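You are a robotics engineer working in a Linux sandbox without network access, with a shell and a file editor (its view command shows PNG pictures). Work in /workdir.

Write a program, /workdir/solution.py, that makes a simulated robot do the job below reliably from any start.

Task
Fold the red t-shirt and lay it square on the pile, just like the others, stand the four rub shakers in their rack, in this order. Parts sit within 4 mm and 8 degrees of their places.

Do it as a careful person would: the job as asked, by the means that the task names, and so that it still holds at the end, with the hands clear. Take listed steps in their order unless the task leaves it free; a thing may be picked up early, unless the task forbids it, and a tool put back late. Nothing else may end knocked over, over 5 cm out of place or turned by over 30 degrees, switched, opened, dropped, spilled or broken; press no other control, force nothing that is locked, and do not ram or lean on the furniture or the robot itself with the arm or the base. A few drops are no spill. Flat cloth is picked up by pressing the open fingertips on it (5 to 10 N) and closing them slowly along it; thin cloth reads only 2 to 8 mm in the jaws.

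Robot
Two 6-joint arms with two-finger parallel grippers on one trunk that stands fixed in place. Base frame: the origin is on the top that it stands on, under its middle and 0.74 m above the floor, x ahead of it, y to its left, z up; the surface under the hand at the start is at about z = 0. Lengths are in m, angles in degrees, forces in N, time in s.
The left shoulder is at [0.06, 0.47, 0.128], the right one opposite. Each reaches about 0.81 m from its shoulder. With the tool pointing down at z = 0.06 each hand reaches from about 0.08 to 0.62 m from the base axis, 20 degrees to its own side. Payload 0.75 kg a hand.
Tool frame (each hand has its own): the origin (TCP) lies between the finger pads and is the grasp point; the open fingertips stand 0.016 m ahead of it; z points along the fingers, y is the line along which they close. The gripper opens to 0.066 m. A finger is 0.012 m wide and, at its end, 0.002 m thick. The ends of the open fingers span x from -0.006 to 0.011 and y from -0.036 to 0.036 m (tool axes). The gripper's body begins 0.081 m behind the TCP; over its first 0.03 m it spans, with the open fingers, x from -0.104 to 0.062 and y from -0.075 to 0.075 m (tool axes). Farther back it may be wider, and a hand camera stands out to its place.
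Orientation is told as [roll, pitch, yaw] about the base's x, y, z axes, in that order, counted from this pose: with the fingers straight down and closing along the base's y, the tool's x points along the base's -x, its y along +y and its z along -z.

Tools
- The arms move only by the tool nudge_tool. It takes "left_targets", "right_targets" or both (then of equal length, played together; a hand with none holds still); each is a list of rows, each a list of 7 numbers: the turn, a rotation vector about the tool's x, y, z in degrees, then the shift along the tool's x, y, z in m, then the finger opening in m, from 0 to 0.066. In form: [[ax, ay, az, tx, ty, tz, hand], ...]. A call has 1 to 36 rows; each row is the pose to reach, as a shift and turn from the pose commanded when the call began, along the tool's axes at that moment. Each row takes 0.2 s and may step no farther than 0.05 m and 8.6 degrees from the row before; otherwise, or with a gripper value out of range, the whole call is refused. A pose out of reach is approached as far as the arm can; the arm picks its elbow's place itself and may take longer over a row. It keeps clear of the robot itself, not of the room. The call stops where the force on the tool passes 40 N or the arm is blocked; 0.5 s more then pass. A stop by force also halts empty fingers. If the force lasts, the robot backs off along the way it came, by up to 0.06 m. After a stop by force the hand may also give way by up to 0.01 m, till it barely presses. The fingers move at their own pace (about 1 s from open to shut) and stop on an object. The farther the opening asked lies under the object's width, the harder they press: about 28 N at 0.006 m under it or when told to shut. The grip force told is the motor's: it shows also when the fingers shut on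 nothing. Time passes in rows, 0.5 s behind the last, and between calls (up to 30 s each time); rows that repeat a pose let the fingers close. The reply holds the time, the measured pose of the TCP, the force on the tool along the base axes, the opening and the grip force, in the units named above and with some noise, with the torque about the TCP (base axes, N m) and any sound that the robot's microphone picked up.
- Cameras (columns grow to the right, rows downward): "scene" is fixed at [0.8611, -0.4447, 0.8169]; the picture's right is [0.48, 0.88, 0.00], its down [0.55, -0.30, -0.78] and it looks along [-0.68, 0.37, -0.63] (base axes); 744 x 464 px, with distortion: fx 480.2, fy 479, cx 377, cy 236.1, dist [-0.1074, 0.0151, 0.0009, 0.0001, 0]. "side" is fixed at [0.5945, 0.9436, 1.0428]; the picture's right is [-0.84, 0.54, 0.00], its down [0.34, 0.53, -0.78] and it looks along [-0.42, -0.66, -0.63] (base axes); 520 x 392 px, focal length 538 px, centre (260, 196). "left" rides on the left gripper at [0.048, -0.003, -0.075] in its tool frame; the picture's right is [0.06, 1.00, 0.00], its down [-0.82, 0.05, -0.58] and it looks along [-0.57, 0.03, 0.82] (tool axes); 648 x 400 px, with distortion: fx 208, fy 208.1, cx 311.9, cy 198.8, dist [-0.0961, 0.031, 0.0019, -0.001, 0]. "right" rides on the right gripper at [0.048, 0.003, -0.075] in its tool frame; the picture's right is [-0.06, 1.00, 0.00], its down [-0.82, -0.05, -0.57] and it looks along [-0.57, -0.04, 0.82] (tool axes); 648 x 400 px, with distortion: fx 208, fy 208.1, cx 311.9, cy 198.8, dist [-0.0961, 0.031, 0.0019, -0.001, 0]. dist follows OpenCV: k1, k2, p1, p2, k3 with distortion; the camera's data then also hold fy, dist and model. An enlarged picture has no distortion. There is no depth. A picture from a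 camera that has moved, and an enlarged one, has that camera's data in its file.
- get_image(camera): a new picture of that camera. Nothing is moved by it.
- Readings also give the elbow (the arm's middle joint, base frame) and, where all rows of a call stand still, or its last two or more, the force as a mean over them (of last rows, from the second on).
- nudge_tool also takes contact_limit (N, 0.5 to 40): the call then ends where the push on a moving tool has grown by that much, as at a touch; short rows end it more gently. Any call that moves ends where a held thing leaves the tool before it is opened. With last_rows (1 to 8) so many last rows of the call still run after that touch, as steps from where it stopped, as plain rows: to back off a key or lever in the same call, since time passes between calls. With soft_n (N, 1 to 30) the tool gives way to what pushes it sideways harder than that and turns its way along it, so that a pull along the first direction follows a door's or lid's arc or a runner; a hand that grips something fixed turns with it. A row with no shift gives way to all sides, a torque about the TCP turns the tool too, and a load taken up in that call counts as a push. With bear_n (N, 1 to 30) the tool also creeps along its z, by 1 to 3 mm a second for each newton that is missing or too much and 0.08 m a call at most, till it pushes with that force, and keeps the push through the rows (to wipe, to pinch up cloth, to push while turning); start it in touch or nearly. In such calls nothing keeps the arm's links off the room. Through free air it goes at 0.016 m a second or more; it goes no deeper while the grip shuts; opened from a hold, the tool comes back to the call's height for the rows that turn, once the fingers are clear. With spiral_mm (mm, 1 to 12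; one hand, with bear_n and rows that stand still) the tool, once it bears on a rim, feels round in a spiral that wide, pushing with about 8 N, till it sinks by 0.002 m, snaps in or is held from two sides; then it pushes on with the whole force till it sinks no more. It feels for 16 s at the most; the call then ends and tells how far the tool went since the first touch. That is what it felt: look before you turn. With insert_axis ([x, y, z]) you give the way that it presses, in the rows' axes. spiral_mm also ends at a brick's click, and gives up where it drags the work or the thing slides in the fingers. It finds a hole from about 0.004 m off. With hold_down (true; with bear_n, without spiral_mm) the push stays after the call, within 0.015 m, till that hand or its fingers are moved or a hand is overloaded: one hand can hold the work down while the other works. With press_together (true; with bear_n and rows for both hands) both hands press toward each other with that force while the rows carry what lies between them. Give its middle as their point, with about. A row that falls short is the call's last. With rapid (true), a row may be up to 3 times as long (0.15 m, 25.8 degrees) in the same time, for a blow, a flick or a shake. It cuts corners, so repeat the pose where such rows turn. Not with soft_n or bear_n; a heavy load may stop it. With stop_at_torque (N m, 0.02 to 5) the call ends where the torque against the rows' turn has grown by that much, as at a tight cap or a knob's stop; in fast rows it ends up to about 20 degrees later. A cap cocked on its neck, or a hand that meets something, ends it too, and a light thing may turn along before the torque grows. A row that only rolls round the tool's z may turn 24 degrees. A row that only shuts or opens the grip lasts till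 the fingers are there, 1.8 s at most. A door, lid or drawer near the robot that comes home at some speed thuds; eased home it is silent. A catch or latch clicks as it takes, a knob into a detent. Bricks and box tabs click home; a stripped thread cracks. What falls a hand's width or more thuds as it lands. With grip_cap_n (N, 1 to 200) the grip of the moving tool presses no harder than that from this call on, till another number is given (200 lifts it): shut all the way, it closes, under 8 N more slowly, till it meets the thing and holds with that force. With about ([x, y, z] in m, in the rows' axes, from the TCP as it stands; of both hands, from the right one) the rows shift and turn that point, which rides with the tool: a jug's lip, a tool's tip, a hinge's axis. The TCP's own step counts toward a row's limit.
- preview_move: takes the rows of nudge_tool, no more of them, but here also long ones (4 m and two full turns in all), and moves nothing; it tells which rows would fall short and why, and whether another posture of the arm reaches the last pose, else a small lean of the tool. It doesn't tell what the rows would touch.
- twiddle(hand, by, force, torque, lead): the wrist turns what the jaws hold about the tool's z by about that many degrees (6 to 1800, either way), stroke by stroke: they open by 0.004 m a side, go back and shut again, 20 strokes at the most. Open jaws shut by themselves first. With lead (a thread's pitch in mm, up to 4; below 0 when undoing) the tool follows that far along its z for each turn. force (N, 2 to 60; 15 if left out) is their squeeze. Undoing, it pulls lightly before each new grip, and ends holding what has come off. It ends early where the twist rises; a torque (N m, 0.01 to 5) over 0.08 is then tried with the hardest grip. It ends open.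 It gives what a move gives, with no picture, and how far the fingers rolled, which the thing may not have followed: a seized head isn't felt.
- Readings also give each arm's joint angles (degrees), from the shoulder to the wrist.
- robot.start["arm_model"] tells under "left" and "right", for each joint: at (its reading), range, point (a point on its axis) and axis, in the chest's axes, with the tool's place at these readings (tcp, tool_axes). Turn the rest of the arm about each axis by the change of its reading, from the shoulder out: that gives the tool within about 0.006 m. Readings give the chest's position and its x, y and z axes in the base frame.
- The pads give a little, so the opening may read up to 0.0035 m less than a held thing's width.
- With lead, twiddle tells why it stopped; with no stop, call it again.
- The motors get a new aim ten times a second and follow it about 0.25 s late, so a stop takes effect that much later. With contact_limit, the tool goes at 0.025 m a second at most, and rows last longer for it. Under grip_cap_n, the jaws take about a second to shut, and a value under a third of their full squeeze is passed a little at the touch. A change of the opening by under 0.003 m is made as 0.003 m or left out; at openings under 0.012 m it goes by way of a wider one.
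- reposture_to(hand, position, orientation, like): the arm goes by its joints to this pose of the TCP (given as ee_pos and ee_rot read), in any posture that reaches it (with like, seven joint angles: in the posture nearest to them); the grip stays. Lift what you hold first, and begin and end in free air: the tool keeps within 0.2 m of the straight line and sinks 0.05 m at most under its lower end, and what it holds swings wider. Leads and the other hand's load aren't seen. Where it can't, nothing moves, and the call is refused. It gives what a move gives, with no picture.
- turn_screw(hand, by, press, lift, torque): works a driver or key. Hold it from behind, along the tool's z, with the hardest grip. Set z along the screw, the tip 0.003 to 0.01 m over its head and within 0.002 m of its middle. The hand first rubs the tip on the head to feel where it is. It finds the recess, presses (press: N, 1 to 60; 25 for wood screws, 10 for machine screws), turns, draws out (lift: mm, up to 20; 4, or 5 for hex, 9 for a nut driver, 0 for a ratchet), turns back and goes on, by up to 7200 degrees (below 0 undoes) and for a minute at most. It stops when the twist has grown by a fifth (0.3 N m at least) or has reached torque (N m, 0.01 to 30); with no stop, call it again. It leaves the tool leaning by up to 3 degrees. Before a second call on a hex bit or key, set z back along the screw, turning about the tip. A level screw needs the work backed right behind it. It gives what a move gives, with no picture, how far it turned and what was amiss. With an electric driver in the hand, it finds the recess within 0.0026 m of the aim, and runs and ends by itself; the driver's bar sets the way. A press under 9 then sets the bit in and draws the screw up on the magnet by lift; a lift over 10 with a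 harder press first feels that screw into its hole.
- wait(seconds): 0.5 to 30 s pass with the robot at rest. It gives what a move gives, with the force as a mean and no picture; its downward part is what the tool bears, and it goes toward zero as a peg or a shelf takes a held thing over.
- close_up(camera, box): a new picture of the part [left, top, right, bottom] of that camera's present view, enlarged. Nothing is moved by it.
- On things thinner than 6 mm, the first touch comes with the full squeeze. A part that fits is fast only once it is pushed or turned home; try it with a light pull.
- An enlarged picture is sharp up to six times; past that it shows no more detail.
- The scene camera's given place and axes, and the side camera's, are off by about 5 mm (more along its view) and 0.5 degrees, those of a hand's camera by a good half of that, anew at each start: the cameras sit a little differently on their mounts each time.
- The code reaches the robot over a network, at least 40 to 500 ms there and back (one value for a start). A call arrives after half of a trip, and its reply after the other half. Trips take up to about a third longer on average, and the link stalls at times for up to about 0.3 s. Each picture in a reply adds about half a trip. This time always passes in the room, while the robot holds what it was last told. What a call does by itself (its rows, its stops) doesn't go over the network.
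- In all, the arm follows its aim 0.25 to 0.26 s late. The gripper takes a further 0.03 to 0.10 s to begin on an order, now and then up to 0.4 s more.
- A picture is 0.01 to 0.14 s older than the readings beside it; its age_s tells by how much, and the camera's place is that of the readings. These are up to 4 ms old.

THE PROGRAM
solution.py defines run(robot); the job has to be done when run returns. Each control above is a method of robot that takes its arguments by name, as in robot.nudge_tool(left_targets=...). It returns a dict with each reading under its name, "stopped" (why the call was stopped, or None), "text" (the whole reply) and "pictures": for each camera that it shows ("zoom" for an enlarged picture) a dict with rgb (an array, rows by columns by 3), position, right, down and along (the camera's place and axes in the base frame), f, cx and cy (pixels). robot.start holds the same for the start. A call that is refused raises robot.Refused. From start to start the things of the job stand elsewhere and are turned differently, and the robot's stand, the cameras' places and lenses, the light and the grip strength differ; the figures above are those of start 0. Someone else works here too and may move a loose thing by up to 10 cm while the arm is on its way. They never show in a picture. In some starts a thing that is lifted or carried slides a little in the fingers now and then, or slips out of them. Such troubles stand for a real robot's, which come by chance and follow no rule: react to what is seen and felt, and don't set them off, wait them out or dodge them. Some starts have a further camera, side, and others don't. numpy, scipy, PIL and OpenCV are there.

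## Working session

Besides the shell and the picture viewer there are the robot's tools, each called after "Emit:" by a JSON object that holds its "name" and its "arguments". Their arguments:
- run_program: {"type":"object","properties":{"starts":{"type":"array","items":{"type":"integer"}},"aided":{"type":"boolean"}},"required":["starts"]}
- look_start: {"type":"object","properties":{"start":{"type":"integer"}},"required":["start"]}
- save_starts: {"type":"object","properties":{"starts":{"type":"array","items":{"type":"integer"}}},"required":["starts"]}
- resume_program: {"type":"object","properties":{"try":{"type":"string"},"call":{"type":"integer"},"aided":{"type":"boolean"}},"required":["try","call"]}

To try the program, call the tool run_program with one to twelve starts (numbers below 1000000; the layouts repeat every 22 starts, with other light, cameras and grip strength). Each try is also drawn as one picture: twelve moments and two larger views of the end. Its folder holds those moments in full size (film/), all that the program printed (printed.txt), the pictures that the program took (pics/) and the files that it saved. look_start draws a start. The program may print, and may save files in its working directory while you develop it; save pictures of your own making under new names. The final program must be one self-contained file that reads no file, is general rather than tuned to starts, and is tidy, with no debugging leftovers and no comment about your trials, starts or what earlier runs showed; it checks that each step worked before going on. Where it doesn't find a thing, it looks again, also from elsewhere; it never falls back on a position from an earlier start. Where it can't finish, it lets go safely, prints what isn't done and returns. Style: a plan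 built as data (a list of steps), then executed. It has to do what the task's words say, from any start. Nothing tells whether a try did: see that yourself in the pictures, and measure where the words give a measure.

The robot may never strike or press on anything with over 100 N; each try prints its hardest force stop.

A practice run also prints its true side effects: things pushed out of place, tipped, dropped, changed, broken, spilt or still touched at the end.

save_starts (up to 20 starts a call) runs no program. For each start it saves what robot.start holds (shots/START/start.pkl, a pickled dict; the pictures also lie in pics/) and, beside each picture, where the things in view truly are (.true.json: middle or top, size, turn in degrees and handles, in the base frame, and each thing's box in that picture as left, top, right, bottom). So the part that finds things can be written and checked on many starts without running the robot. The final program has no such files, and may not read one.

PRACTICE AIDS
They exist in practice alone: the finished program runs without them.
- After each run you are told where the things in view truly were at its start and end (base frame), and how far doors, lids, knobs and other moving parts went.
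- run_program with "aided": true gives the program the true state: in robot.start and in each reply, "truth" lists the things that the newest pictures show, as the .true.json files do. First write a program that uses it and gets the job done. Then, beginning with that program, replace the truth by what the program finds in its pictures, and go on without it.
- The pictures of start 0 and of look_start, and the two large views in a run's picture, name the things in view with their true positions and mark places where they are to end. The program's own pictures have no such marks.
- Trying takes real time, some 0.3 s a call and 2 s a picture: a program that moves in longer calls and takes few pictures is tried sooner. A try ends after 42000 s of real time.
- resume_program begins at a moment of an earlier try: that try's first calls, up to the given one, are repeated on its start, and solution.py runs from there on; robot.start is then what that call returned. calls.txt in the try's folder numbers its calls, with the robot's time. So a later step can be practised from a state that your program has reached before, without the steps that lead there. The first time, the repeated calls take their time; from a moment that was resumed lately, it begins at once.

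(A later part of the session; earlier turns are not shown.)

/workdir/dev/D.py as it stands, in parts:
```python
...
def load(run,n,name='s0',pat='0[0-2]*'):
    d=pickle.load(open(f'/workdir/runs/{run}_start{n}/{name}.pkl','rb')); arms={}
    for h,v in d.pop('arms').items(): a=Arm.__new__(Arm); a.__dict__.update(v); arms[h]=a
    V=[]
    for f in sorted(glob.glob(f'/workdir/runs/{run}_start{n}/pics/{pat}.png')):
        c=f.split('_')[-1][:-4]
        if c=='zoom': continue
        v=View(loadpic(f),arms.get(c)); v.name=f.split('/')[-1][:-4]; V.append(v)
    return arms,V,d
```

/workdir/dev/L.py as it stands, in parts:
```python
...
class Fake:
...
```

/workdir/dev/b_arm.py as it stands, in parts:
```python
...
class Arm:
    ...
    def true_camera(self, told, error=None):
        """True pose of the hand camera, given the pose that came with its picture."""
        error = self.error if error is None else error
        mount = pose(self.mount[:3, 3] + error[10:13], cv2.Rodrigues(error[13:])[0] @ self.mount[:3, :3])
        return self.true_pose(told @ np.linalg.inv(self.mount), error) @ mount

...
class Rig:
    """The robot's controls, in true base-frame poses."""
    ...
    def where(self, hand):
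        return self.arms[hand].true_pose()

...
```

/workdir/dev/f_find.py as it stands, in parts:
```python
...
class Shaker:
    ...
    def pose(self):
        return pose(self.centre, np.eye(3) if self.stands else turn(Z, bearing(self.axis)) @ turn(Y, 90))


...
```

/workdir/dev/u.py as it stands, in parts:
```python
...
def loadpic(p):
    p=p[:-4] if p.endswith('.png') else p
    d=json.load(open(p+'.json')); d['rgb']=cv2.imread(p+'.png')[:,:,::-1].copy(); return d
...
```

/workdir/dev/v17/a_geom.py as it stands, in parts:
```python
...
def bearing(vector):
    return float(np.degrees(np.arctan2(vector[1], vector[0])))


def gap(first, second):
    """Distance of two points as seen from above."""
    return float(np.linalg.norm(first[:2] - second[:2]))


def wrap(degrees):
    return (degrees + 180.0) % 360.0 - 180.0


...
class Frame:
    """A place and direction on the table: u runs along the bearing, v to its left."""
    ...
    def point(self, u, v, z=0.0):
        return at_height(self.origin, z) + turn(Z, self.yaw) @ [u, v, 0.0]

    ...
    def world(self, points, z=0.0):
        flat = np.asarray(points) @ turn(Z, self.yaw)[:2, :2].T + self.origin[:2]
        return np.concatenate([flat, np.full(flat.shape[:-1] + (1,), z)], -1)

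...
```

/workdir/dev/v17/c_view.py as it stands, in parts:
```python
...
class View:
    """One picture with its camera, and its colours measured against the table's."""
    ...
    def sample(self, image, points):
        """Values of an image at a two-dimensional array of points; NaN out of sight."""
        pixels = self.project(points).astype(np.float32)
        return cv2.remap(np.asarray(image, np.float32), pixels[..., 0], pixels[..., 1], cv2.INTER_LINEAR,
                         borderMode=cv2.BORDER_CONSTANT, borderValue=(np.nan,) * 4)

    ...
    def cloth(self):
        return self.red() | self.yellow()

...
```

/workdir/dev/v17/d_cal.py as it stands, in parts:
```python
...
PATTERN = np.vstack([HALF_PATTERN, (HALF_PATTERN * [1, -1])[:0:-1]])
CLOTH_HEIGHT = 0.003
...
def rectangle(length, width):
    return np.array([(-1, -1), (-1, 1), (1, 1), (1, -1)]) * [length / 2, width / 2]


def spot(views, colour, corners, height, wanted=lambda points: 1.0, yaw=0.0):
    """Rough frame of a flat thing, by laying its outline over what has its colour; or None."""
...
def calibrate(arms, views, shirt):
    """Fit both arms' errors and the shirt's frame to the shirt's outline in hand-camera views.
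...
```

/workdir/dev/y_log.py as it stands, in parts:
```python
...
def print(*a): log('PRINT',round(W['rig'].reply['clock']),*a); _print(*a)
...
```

```bash
cd /workdir; ls runs/022_start40 runs/022_start40/film; ls runs/022_start40/pics | wc -l; ls runs/022_start40/pics | tail -30
```

```text
runs/022_start40:
calls.txt
film
film.png
pics
printed.txt
solution.py

runs/022_start40/film:
00_0s.png
01_49s.png
02_84s.png
03_148s.png
04_197s.png
05_244s.png
06_319s.png
07_367s.png
08_428s.png
09_470s.png
10_556s.png
11_657s.png
328
423_left.json
423_left.png
425_left.json
425_left.png
427_left.json
427_left.png
429_left.json
429_left.png
434_left.json
434_left.png
438_right.json
438_right.png
440_right.json
440_right.png
444_right.json
444_right.png
448_right.json
448_right.png
450_right.json
450_right.png
452_right.json
452_right.png
454_right.json
454_right.png
455_right.json
455_right.png
466_right.json
466_right.png
468_right.json
468_right.png
```

View /workdir/runs/022_start40/film.png

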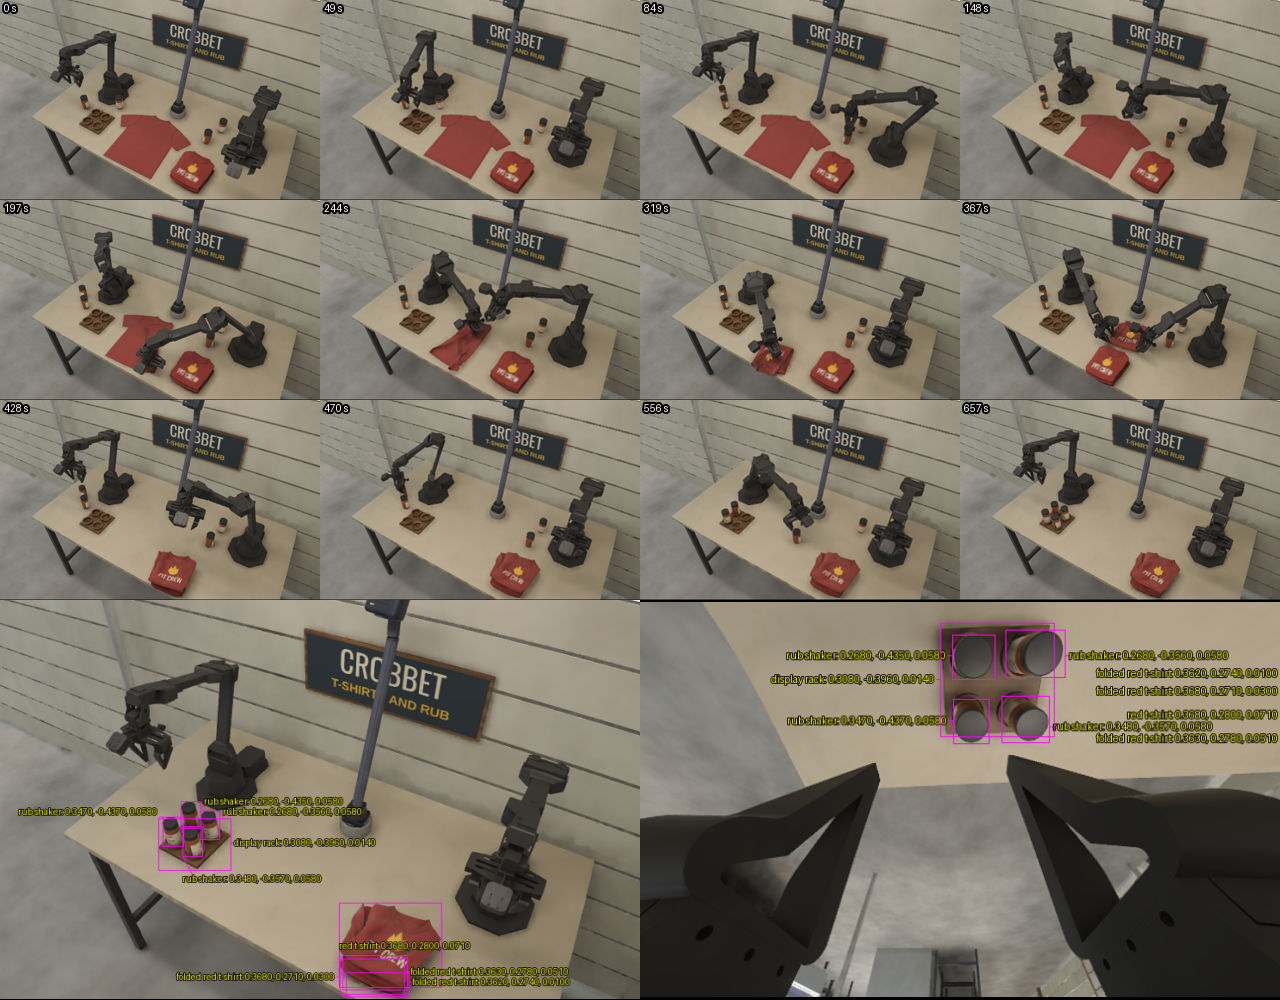

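```bash
cd /workdir; mkdir -p dev/v22; cp dev/[a-i]_*.py dev/v22/; cd dev; cat t31.py L.py; cat y_log.py | head -70; head -30 ../runs/022_start40/calls.txt | cut -c1-160; ls ../runs/022_start40/pics | head -40 | tr '\n' ' '; cat ../runs/022_start40/pics/423_left.json
```

```text
from L import *
def arms_of(d):
    arms={}
    for h,v in pickle.load(open(d+'/arms.pkl','rb'))['arms'].items(): a=Arm.__new__(Arm); a.__dict__.update(v); arms[h]=a
    return arms
def pic_at(d,t0,t1):
    "pictures of get_image calls between two times"
    calls=[l.split() for l in open(d+'/calls.txt')]; g=[float(c[1]) for c in calls if len(c)>3 and c[3] in('get_image','close_up')]
    fs=sorted(glob.glob(d+'/pics/*.png')); fs=[f for f in fs if not f.split('/')[-1].startswith('000')]
    assert len(fs)==len(g),(len(fs),len(g))
    return [f for f,t in zip(fs,g) if t0<=t<=t1]
if __name__=='__main__':
    d='/workdir/runs/021_start9'; arms=arms_of(d); fs=pic_at(d,142,156); print(fs)
    v=View(loadpic(fs[-1]),arms['right']); R=Frame(np.array([.355,-.293,0])+.06*heading(50),.4)
    tcp=arms['right'].true_pose(v.told@np.linalg.inv(arms['right'].mount))[:3,3]; print(tcp)
    grid=np.stack(np.meshgrid(*[np.arange(-0.15,0.15,0.008)]*2),-1); P=R.world(grid,RACK_FLOOR)
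    sight=P+np.linspace(0,1,25)[:,None,None,None]*(v.pose[:3,3]-P); held=standing_at(tcp-GRIP_HEIGHT*Z)
    clear=to_cylinder(sight-held.centre).min(0)>.004; beside=abs(grid).max(-1)>RACK_SIDE/2+.012; wood=np.nan_to_num(v.sample(v.brown(),P))
    print(wood[clear&beside].sum(),wood[beside].sum())
    im=v.rgb[...,::-1].copy(); b=im.copy(); b[v.brown()]=(0,255,255)
    for p,c,s in zip(v.project(P.reshape(-1,3)),clear.ravel(),beside.ravel()):
        if s: cv2.circle(im,tuple(int(x) for x in p),1,(0,255,0) if c else (0,0,255),-1)
    d='/workdir/runs/021_start4'; arms=arms_of(d); fs=pic_at(d,187,228); T=[]
    for f in fs:
        c=f.split('_')[-1][:-4]
        if c=='left': continue
        w=View(loadpic(f),arms.get(c)); p=w.project(np.array([.32,-.657,.023])); print(f[-14:],p)
        if 0<p[0]<w.rgb.shape[1] and 0<p[1]<w.rgb.shape[0]: T.append(cv2.resize(cv2.getRectSubPix(w.rgb,(108,100),tuple(map(float,p)))[...,::-1],(216,200)))
    T=(T+[T[0]*0]*6)[:6]
    cv2.imwrite('/tmp/a.png',np.vstack([np.hstack([im,b]),np.hstack(T)]))
import os
for _f in os.environ.get('M','a_geom b_arm c_view d_cal e_cloth f_find g_shake h_shirt i_plan').split(): exec(compile(open(f'/workdir/dev/{_f}.py').read(),_f,'exec'))
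import pickle,glob,json,sys,time
from u import start,truth,loadpic
np.set_printoptions(precision=2,suppress=True,linewidth=200)
def tframe(t):
    C=np.array(t['own_corners'])[:,:2]; n=np.array(t['neck'])[:2]; src=np.array([[.385,.1505],[.385,-.1505],[.079,-.23],[.079,.23],[0,0]]); dst=np.vstack([C,n])
    a=src-src.mean(0); b=dst-dst.mean(0); th=np.arctan2((a[:,0]*b[:,1]-a[:,1]*b[:,0]).sum(),(a*b).sum()); M=np.array([[np.cos(th),np.sin(th)],[-np.sin(th),np.cos(th)]])
    return Frame(np.r_[dst.mean(0)-src.mean(0)@M,0],np.degrees(th))
class Fake:
    def __init__(s,i): s.start=start(i)


# ======== dev logging
import pickle, traceback
KEYS={0: [0.8611, -0.4447, 0.8169], 1: [0.7478, 0.2271, 0.8163], 2: [0.8541, 0.2491, 0.8313], 3: [0.2683, 0.7929, 1.0738], 4: [0.9828, 0.1521, 0.8279], 5: [0.6093, -0.5188, 1.1902], 6: [0.0495, -0.5448, 0.9983], 7: [0.6767, -0.1217, 0.9905], 8: [1.1013, 0.6173, 0.9086], 9: [0.7106, -0.5382, 1.1465], 10: [-0.0473, 0.7638, 1.2941], 11: [0.7795, 0.3854, 0.6086], 12: [1.0785, 0.3218, 0.8714], 13: [0.6958, 0.1759, 0.9681], 14: [0.8486, 0.0836, 0.8948], 15: [0.3443, 0.847, 0.6523], 16: [0.9339, 0.4815, 1.0687], 17: [-0.0033, 0.5659, 0.8991], 18: [0.7715, 0.384, 0.8658], 19: [0.6913, 0.3875, 0.81], 20: [0.5069, 0.4492, 0.9773], 21: [1.0272, 0.0637, 0.7745], 22: [0.7999, 0.1817, 0.9378], 23: [0.2074, -1.2481, 1.2381], 24: [0.7654, 0.2095, 0.9243], 25: [1.0669, 0.2261, 0.9479], 26: [0.9275, 0.2658, 0.8678], 27: [0.5721, -0.3276, 0.8598], 28: [0.6448, -0.2214, 0.9765], 29: [0.5665, 0.3926, 0.9526], 30: [0.0231, -0.8779, 0.8083], 31: [0.7595, -0.2829, 0.7368], 32: [0.5636, 0.5141, 0.9338], 33: [0.6334, 0.3467, 0.8107], 34: [0.804, 0.0475, 0.7408], 35: [0.8356, -0.385, 1.1967], 36: [1.1995, 0.1278, 1.0251], 37: [1.5198, 0.0324, 1.1095], 38: [0.946, 0.1506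, 1.2001], 39: [0.8218, 0.1685, 0.7879]}
def start_no(robot):
    p=robot.start['pictures']['scene']['position']
    return min(KEYS,key=lambda k:np.abs(np.array(KEYS[k])-p).sum())
LOG=[]
def log(*a):
    s=' '.join(str(np.round(x,3)) if isinstance(x,(np.ndarray,float)) else str(x) for x in a); LOG.append(s); open('log.txt','w').write('\n'.join(LOG)+'\n')
def mosaic(name,views,frame,h=.006,u=(-.06,.44),v=(-.27,.27),res=.001,pts=None,lines=()):
    g=np.stack(np.meshgrid(np.arange(*u,res),np.arange(*v,res),indexing='ij'),-1); W=frame.world(g,h); ims=[]
    for V in views:
        im=np.nan_to_num(V.sample(V.rgb,W)).astype(np.uint8)[...,::-1].copy()
        for a,b in lines: cv2.line(im,*[(int((p[1]-v[0])/res),int((p[0]-u[0])/res)) for p in (a,b)],(0,255,0),1)
        ims.append(im)
    cv2.imwrite(name+'.png',np.hstack(ims))
def zoom(rig,cam,P,r=.25):
    V=rig.look(cam) if cam in HANDS else rig.fixed[cam]
    px=V.project(np.array([P+[a,b,c] for a in(-r,r) for b in(-r,r) for c in(0,.1)])); H,W=V.rgb.shape[:2]
    box=[max(0,px[:,0].min()),max(0,px[:,1].min()),min(W,px[:,0].max()),min(H,px[:,1].max())]
    try: rig.robot.close_up(camera=cam,box=[int(b) for b in box])
    except Exception as e: log('zoom',e)

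mm=lambda v:(np.asarray(v)*1000).round().astype(int).tolist()
def fr(f): return mm(f.origin[:2])+[round(float(f.yaw),1)] if f else None
W={}
def spy(cls,name,f,pre=None):
    old=cls[name] if isinstance(cls,dict) else getattr(cls,name)
    def new(*a,**k):
        if pre: pre(*a)
        r=old(*a,**k); f(r,*a); return r
    cls.__setitem__(name,new) if isinstance(cls,dict) else setattr(cls,name,new)
_print=print
def print(*a): log('PRINT',round(W['rig'].reply['clock']),*a); _print(*a)
def truths():
    return W['rig'].robot.get_image(camera='scene').get('truth',[]) if 'truth' in W['rig'].robot.start else []
def truth_now(tag,f):
    T=truths(); t=[t for t in T if t['name']=='red t-shirt']; P=sorted([t for t in T if t['name'].startswith('folded')],key=lambda t:-t['centre'][2])
    if P and f is None: f=Frame(at_height(P[0]['centre'],0),P[0]['yaw']-90)
    if t and f: log('T',tag,'corners',mm(f.local(t[0]['corners'])),'hem',mm(f.local(t[0]['own_corners'][:2])),'neck',mm(f.local(t[0]['neck'])),'top',t[0]['top_z'],'slabs',fr(f),[mm(f.local(p['centre'])) for p in P[1:]])
def made(s,*a,**k): W[type(s).__name__]=s
def rigged(r,s,robot):
    W['rig']=s; s.fixed={c:View(robot.start['pictures'][c]) for c in s.fixed_cameras}
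spy(Rig,'__init__',rigged)
for c in (Table,PileWork,ShirtWork,ShakerWork): spy(c,'__init__',lambda r,s,*a:made(s))
spy(ShirtWork,'_look',lambda r,s:W.update(views=r)); spy(PileWork,'look',lambda r,s:W.update(view=r))
G=globals()
spy(G,'calibrate',lambda r,*a:log(' cal',fr(r[0]),np.array(r[1])))
spy(G,'pinch',lambda r,rig,T,*a:log(' pinch',[(h[0],rig.opening(h),mm(tip_of(rig.where(h))-tip_of(T[h]))) for h in T],round(rig.reply['clock'])))
spy(G,'holds_cloth',lambda r,rig,h:r or log('  no cloth',h,rig.opening(h)))
spy(Rig,'follow',lambda r,g,*a:r or log('  stop',str(g.reply['stopped'])[:110],[k for k in g.reply if 'reach' in k],[mm(g.where(h)[:3,3]) for h in a[0]]))
spy(PileWork,'measure',lambda r,s:log(' pile',fr(s.table.pile)))
spy(PileWork,'_push',lambda r,s,h,p,e:log(' push',h,len(p),fr(e)))
spy(ShirtWork,'side_is_in',lambda r,s,h:log(' side',h,r,mm(s._overhang(h)),fr(s.frame)))
spy(ShirtWork,'_measure_halved',lambda r,w:log(' halved',fr(w.frame),mm([edge(w.points,0,s*.095,(-.06,.06),.03) for s in(-1,1)]),mm([edge(w.points,1,s*.09,(u-.02,u+.02),.04) for s in(1,-1) for u in(-.05,.06)])))
spy(Table,'survey',lambda r,t,*a:log(' survey',fr(t.pile),fr(t.rack),[mm(s.centre)+([] if s.stands else [round(bearing(s.axis))]) for s in t.loose],t.filled))
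spy(Table,'inspect_rack',lambda r,t:log(' rack',fr(t.rack),t.filled))
spy(ShakerWork,'_take_aim',lambda r,s,h,sh,*a:log(' aim',h,mm(sh.centre),np.round(r[0]),'->',mm(r[1][0].centre),np.round(r[1][1:]),round(s.rig.reply['clock'])))
spy(ShakerWork,'_insert',lambda r,s,h,seat:log(' insert',r,mm(s.rig.where(h)[:3,3]-seat[:3,3])))
spy(Rig,'can_reach',lambda r,g,h,*p:r or log('  cannot',h,mm(p[-1][:3,3])))
def after_step(ok,step):
    rig,sw,t,pw=W['rig'],W['ShirtWork'],W['Table'],W['PileWork']; n=step.name
    log('==',n,ok,round(rig.reply['clock']))
    try:
        pickle.dump(dict(arms={h:dict(a.__dict__) for h,a in rig.arms.items()}),open('arms.pkl','wb'))
        if 'right side' in n: mosaic('m1',W['views'],sw.frame)
        if 'in half' in n: mosaic('m2',W['views'],sw.frame,h=.018,u=(-.15,.15),v=(-.15,.15)); truth_now('half',sw.frame)
        if 'round' in n: mosaic('m3',W['views'],WAITING_PLACE,h=.018,u=(-.15,.15),v=(-.15,.15)); truth_now('turned',sw.frame)
1 0.2 s get_image
2 0.6 s get_image
3 1.0 s get_image
4 1.3 s get_image
5 7.1 s nudge_tool
6 7.3 s get_image
7 7.7 s get_image
8 10.6 s nudge_tool
9 10.8 s get_image
10 11.2 s get_image
11 14.7 s nudge_tool
12 15.0 s get_image
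13 15.3 s get_image
14 17.9 s nudge_tool
15 18.1 s get_image
16 18.5 s get_image
17 20.2 s nudge_tool
18 20.4 s get_image
19 20.8 s get_image
20 23.9 s nudge_tool
21 24.2 s get_image
22 24.5 s get_image
23 29.6 s nudge_tool
24 29.8 s get_image
25 30.2 s get_image
26 33.9 s nudge_tool
27 34.1 s get_image
28 34.4 s get_image
29 35.9 s nudge_tool
30 36.1 s get_image
000_left.json 000_left.png 000_right.json 000_right.png 000_scene.json 000_scene.png 000_side.json 000_side.png 001_scene.json 001_scene.png 002_side.json 002_side.png 003_left.json 003_left.png 004_right.json 004_right.png 007_left.json 007_left.png 008_right.json 008_right.png 010_left.json 010_left.png 011_right.json 011_right.png 014_left.json 014_left.png 015_right.json 015_right.png 017_left.json 017_left.png 018_right.json 018_right.png 021_left.json 021_left.png 022_right.json 022_right.png 024_left.json 024_left.png 025_right.json 025_right.png {"position": [-0.0047, 0.3402, 0.1373], "right": [0.9693, -0.2346, -0.0737], "down": [-0.1456, -0.7888, 0.5971], "along": [-0.1981, -0.5681, -0.7988], "f": 208.0, "cx": 311.9, "cy": 198.8, "fy": 208.1, "dist": [-0.0961, 0.031, 0.0019, -0.001, 0], "model": "radial", "age_s": 0.049}
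```

Emit:
{"name": "save_starts", "arguments": {"starts": [40,41,42,43,44,45,46,47,48,49,50,51]}}

```text
shots/40: start.pkl, pics/000_scene.true.json, pics/000_right.true.json, pics/000_left.true.json, pics/000_side.true.json
shots/41: start.pkl, pics/000_scene.true.json, pics/000_right.true.json, pics/000_left.true.json, pics/000_side.true.json
shots/42: start.pkl, pics/000_scene.true.json, pics/000_right.true.json, pics/000_left.true.json, pics/000_side.true.json
shots/43: start.pkl, pics/000_scene.true.json, pics/000_right.true.json, pics/000_left.true.json, pics/000_side.true.json
shots/44: start.pkl, pics/000_scene.true.json, pics/000_right.true.json, pics/000_left.true.json, pics/000_side.true.json
shots/45: start.pkl, pics/000_scene.true.json, pics/000_right.true.json, pics/000_left.true.json, pics/000_side.true.json
shots/46: start.pkl, pics/000_scene.true.json, pics/000_right.true.json, pics/000_left.true.json, pics/000_side.true.json
shots/47: start.pkl, pics/000_scene.true.json, pics/000_right.true.json, pics/000_left.true.json, pics/000_side.true.json
shots/48: start.pkl, pics/000_scene.true.json, pics/000_right.true.json, pics/000_left.true.json, pics/000_side.true.json
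shots/49: start.pkl, pics/000_scene.true.json, pics/000_right.true.json, pics/000_left.true.json, pics/000_side.true.json
shots/50: start.pkl, pics/000_scene.true.json, pics/000_right.true.json, pics/000_left.true.json, pics/000_side.true.json
shots/51: start.pkl, pics/000_scene.true.json, pics/000_right.true.json, pics/000_left.true.json, pics/000_side.true.json
```

```bash
cd /workdir/dev; cat u.py; sed -n 70,110p y_log.py
```

```text
import pickle,json,glob,os,numpy as np,cv2
from scipy.spatial.transform import Rotation as Rot
np.set_printoptions(precision=4,suppress=True,linewidth=200)
def start(i): return pickle.load(open(f'/workdir/shots/{i}/start.pkl','rb'))
def truth(i):
    th={}
    for f in glob.glob(f'/workdir/shots/{i}/pics/*.true.json'):
        for t in json.load(open(f))['things']: th[(t['name'],tuple(t['centre']))]=t
    return [th[k] for k in sorted(th)]
def loadpic(p):
    p=p[:-4] if p.endswith('.png') else p
    d=json.load(open(p+'.json')); d['rgb']=cv2.imread(p+'.png')[:,:,::-1].copy(); return d
def proj(c,P):
    P=np.asarray(P,float); R=np.array([c['right'],c['down'],c['along']]); q=(P-np.array(c['position']))@R.T
    z=np.maximum(q[...,2],1e-3); x=q[...,0]/z; y=q[...,1]/z
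    if c.get('dist') is not None:
        k1,k2,p1,p2,k3=c['dist']; r=np.minimum(x*x+y*y,6); g=1+k1*r+k2*r*r+k3*r**3
        x,y=x*g+2*p1*x*y+p2*(r+2*x*x),y*g+p1*(r+2*y*y)+2*p2*x*y
    return np.stack([c['cx']+c['f']*x,c['cy']+c.get('fy',c['f'])*y],-1)
def top(c,z=0,x=(-0.1,0.6),y=(-0.7,0.7),res=0.001):
    X,Y=np.meshgrid(np.arange(x[0],x[1],res),np.arange(y[0],y[1],res),indexing='ij')
    uv=proj(c,np.stack([X,Y,X*0+z],-1)).astype(np.float32)-0.5
    return cv2.remap(c['rgb'],uv[...,0],uv[...,1],cv2.INTER_LINEAR)
        if 'round' in n: mosaic('m3',W['views'],WAITING_PLACE,h=.018,u=(-.15,.15),v=(-.15,.15)); truth_now('turned',sw.frame)
        if 'to the shirt' in n: truth_now('fetched',None)
        if 'lay the' in n: mosaic('m4',[W['view']],t.pile,h=.075,u=(-.15,.15),v=(-.15,.15)); truth_now('laid',None)
        if 'back to' in n: log(' home',fr(pw.home)); mosaic('m5',[W['view']],t.pile,h=.075,u=(-.15,.15),v=(-.15,.15)); truth_now('back',None)
    except Exception: log(traceback.format_exc())
spy(G,'execute',after_step)
_run=run
VAR={}
def run(robot):
    n=start_no(robot); G.update(VAR.get(n,{})); W['n']=n; log(n,VAR.get(n))
    try: _run(robot); zoom(W['rig'],'scene',W['Table'].pile.point(0,0),.12); zoom(W['rig'],'scene',W['Table'].rack.point(0,0),.1)
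    except Exception: log(traceback.format_exc()); _print('DEV CRASH')
```

```bash
cd /workdir/dev; cat > neat.py <<'E'
# usage: neat.py RUN n:x,y,yaw ...   (true end pose of the top slab)
from L import *
run=sys.argv[1]; tiles=[]
for a in sys.argv[2:]:
    n,p=a.split(':'); x,y,yaw=map(float,p.split(',')); F=Frame(np.array([x,y,0])/1000,yaw-90); d=f'/workdir/runs/{run}_start{n}'
    rig=Rig(Fake(int(n))); fs=[f for f in sorted(glob.glob(d+'/pics/*.png')) if '/000_' not in f]
    cam=lambda f:f.split('_')[-1][:-4]
    if os.path.exists(d+'/cal.pkl'):
        for h,e in pickle.load(open(d+'/cal.pkl','rb')).items(): rig.arms[h].error=e
    else:
        k=len(rig.fixed_cameras)+2; V=[View(loadpic(f),rig.arms.get(cam(f))) for f in fs[:k+12]]
        fr,fits=calibrate(list(rig.arms.values()),V[k:],spot(V[:k],View.red,PATTERN,CLOTH_HEIGHT)); del V
        pickle.dump({h:a.error for h,a in rig.arms.items()},open(d+'/cal.pkl','wb'))
    best=None
    for f in fs:
        if cam(f)!='left': continue
        j=json.load(open(f[:-4]+'.json')); P=np.array(j['position'])
        if abs(np.linalg.norm(P-F.point(-.02,0,.09))-.36)<.04 and gap(P,F.origin)<.2 and abs(wrap(bearing(j['right'])-F.yaw-90))<14: best=f
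    v=View(loadpic(best),rig.arms['left']); res=.00085; r=np.arange(-.136,.136,res); g=np.stack(np.meshgrid(r,r,indexing='ij'),-1)
    im=np.nan_to_num(v.sample(v.rgb,F.world(g,.07))).astype(np.uint8)[...,::-1].copy(); im=cv2.convertScaleAbs(im,alpha=1.35)
    m=np.nan_to_num(v.sample(v.cloth(),F.world(g,.07)))>.5; m=cv2.morphologyEx(m.astype(np.uint8),cv2.MORPH_OPEN,np.ones((5,5))); q=g[m>0]
    print(n,os.path.basename(best),'beyond slab (collar,right,fold,left) mm',(np.r_[-q.min(0),q.max(0)]*1000-[99.5,90,99.5,90]).round())
    for e,c in ((0,(0,255,0)),(.015,(0,255,255)),(.025,(255,255,0))):
        cv2.rectangle(im,*[(int((s*(.09+e)+.136)/res),int((s*(.0995+e)+.136)/res)) for s in(-1,1)],c,1)
    cv2.putText(im,n,(2,14),0,.5,(0,0,0),1); tiles.append(im)
while len(tiles)%4: tiles.append(tiles[0]*0)
cv2.imwrite('/tmp/a.png',np.vstack([np.hstack(tiles[i:i+4]) for i in range(0,len(tiles),4)]))
E
time python3 -W ignore neat.py 022 40:363,278,91 41:421,429,89 42:317,308,88 43:355,289,95 44:347,312,87 45:396,430,92 46:407,357,94 47:399,289,101 48:398,375,75 49:395,380,96 50:395,412,96 51:397,317,99
```

```text
40 306_left.png beyond slab (collar,right,fold,left) mm [10. 16. -9. 15.]
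41 248_left.png beyond slab (collar,right,fold,left) mm [ 8.  8. -1.  2.]
42 267_left.png beyond slab (collar,right,fold,left) mm [-8.  8.  8. -4.]
43 265_left.png beyond slab (collar,right,fold,left) mm [-1.  5.  7. 16.]
44 228_left.png beyond slab (collar,right,fold,left) mm [3. 6. 2. 0.]
45 242_left.png beyond slab (collar,right,fold,left) mm [ 6.  4. -3.  4.]
46 299_left.png beyond slab (collar,right,fold,left) mm [14. 14. -4. -6.]
47 250_left.png beyond slab (collar,right,fold,left) mm [ 9.  4. -3.  0.]
48 245_left.png beyond slab (collar,right,fold,left) mm [13. -7. -1. 24.]
49 256_left.png beyond slab (collar,right,fold,left) mm [-7. -3.  4. -1.]
50 233_left.png beyond slab (collar,right,fold,left) mm [ 3. -8. -3.  9.]
51 235_left.png beyond slab (collar,right,fold,left) mm [2. 2. 2. 8.]
real	0m22.760s
user	0m21.261s
sys	0m1.440s
```

View /tmp/a.png

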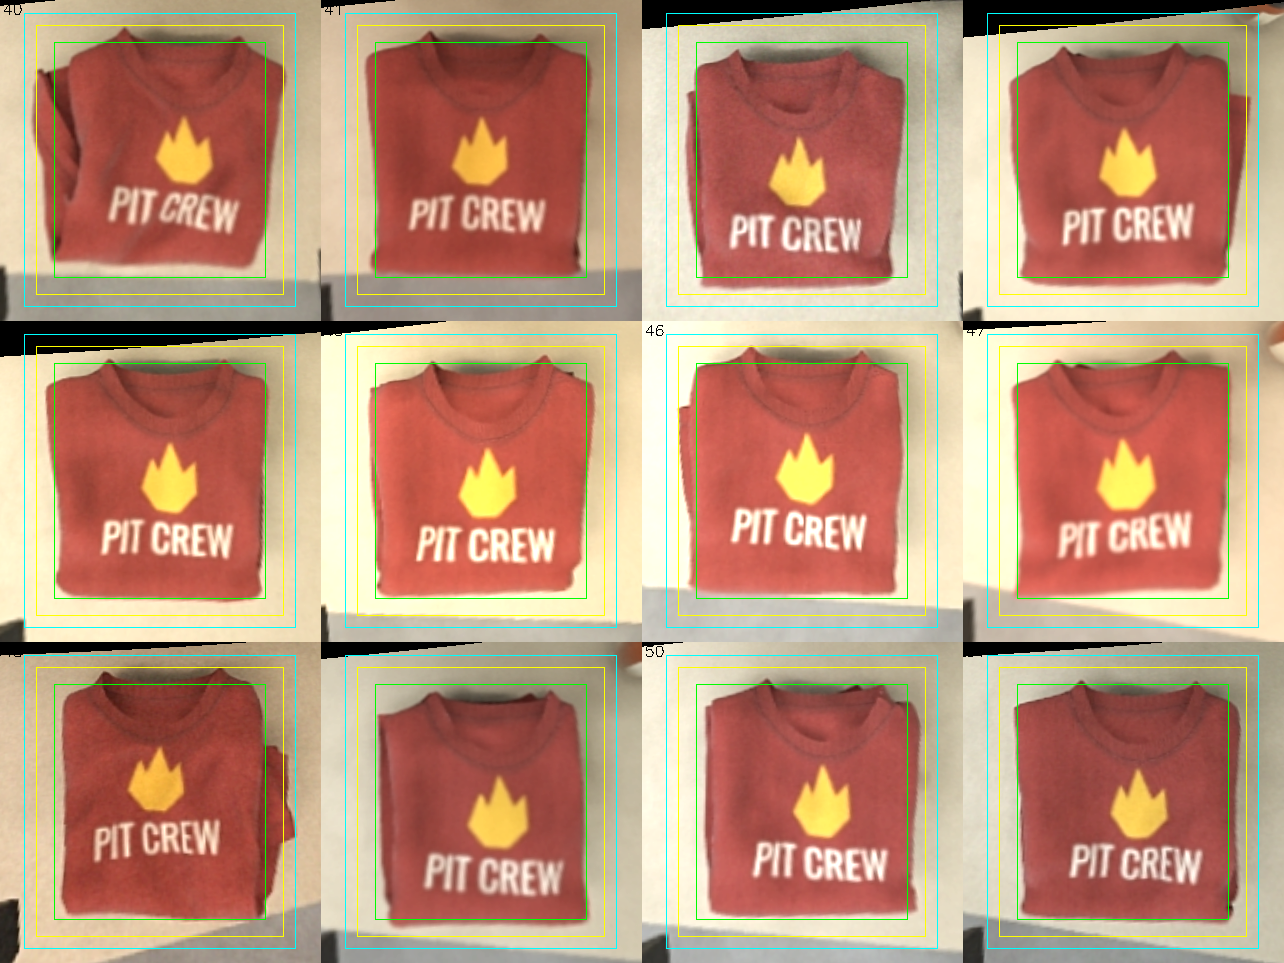

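```bash
cd /workdir/dev; cat > stages.py <<'E'
# usage: stages.py RUN n,n,.. [cols] : rectified pictures of every shirt look
from L import *
def setup(run,n):
    d=f'/workdir/runs/{run}_start{n}'; rig=Rig(Fake(int(n))); fs=[f for f in sorted(glob.glob(d+'/pics/*.png')) if '/000_' not in f]
    if not os.path.exists(d+'/cal.pkl'):
        k=len(rig.fixed_cameras)+2; V=[View(loadpic(f),rig.arms.get(cam(f))) for f in fs[:k+12]]
        calibrate(list(rig.arms.values()),V[k:],spot(V[:k],View.red,PATTERN,CLOTH_HEIGHT))
        pickle.dump({h:a.error for h,a in rig.arms.items()},open(d+'/cal.pkl','wb'))
    for h,e in pickle.load(open(d+'/cal.pkl','rb')).items(): rig.arms[h].error=e
    return rig,fs
cam=lambda f:f.split('_')[-1][:-4]
def looks(rig,fs):
    out=[]
    for a,b in zip(fs[16:],fs[17:]):
        if (cam(a),cam(b))!=('left','right'): continue
        T=[]
        for f in (a,b):
            j=json.load(open(f[:-4]+'.json')); M=pose(j['position'],np.array([j['right'],j['down'],j['along']]).T); arm=rig.arms[cam(f)]
            M=arm.true_camera(M); tool=M@np.linalg.inv(arm.mount); T.append(M[:3,3]+.42*tool[:3,:3]@arm.CLEAR_SIGHT)
        if np.linalg.norm(T[0]-T[1])<.05: out.append((a,b,(T[0]+T[1])/2))
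    return out
def both(V,F,u,v,h,res):
    g=np.stack(np.meshgrid(np.arange(*u,res),np.arange(*v,res),indexing='ij'),-1); W=F.world(g,h)
    ims=[np.nan_to_num(x.sample(x.rgb,W)) for x in V]; im=np.where((g[...,1]>0)[...,None],ims[0],ims[1])
    return cv2.convertScaleAbs(im[...,::-1].copy(),alpha=1.3)
if __name__=='__main__':
    rows=[]; res=float(sys.argv[4]) if len(sys.argv)>4 else .0016
    for n in sys.argv[2].split(','):
        rig,fs=setup(sys.argv[1],n); Ls=looks(rig,fs); row=[]; last=None
        for a,b,m in Ls:
            if last is not None and int(os.path.basename(a)[:3])-last<6: continue
            last=int(os.path.basename(a)[:3])
            V=[View(loadpic(f),rig.arms[cam(f)]) for f in (a,b)]
            im=both(V,Frame(m,0),(-.22,.22),(-.17,.17),.008,res); cv2.putText(im,f'{n}:{last}',(2,12),0,.4,(0,0,0),1); row.append(im)
        print(n,[os.path.basename(l[0])[:3] for l in Ls]); rows.append(row[1:])
    c=max(map(len,rows)); cv2.imwrite('/tmp/a.png',np.vstack([np.hstack(r+[r[0]*0]*(c-len(r))) for r in rows]))
E
python3 -W ignore stages.py 022 40,48,43,46
```

```text
40 ['132', '147', '174', '178', '193', '210', '213', '228', '231', '243', '259']
48 ['072', '088', '103', '106', '122', '140', '143', '161', '164', '177', '193']
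43 ['098', '114', '133', '136', '151', '168', '171', '188', '192', '205', '221']
46 ['119', '134', '151', '155', '171', '185', '188', '205', '208', '221', '237']
```

View /tmp/a.png

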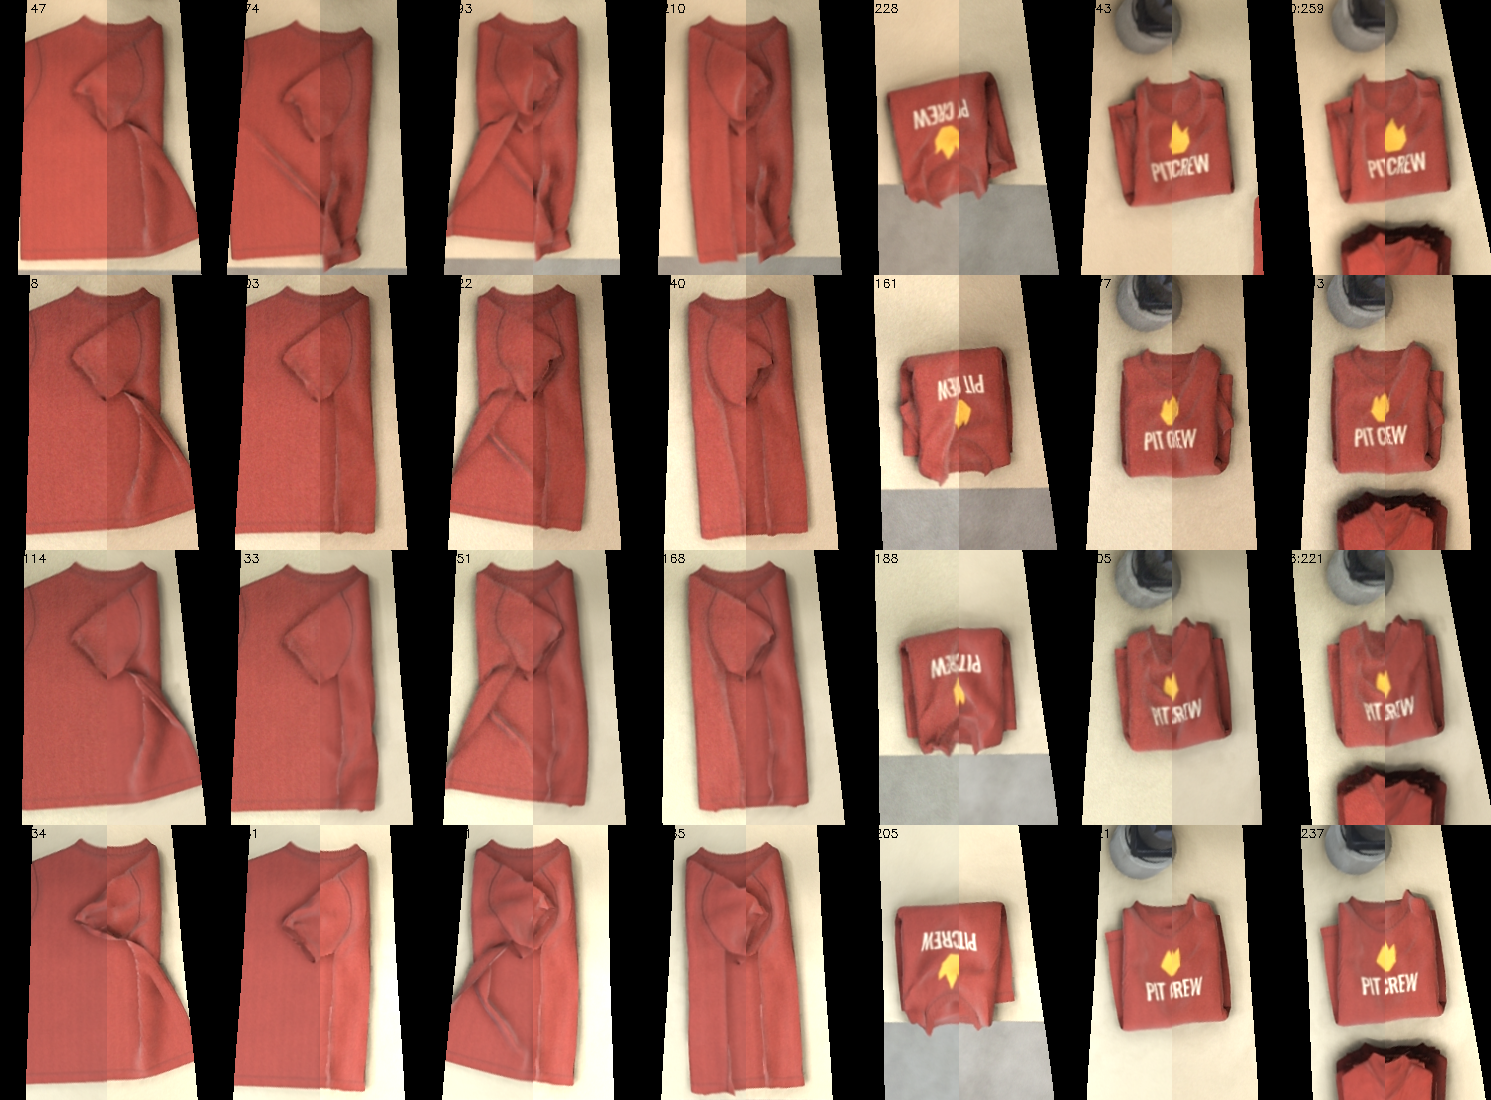

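```bash
cd /workdir/dev; cat > half.py <<'E'
# usage: half.py RUN n,n : strip before / after halving in one frame
from stages import *
tiles=[]; res=.0013
for n in sys.argv[2].split(','):
    rig,fs=setup(sys.argv[1],n); Ls=looks(rig,fs); k=next(i for i in range(1,len(Ls)) if Ls[i][2][0]-Ls[i-1][2][0]>.07)
    F=Frame(Ls[k-1][2],0); ims=[]
    for a,b,m in Ls[k-1:k+1]:
        V=[View(loadpic(f),rig.arms[cam(f)]) for f in (a,b)]; ims.append(both(V,F,(-.22,.26),(-.14,.14),.01,res))
    m=((ims[0][...,2]>1.4*ims[0][...,1].astype(float))&(ims[0][...,2]>60)).astype(np.uint8)
    cv2.drawContours(ims[1],cv2.findContours(m,0,1)[0],-1,(0,255,0),1); cv2.putText(ims[0],n,(2,12),0,.5,(255,0,0),1); tiles.append(np.hstack(ims))
while len(tiles)%4: tiles.append(tiles[0]*0)
cv2.imwrite('/tmp/a.png',np.vstack([np.hstack(tiles[i:i+4]) for i in range(0,len(tiles),4)]))
E
python3 -W ignore half.py 022 40,41,42,43,44,45,46,47,48,49,50,51
```

```text
(no output)
```

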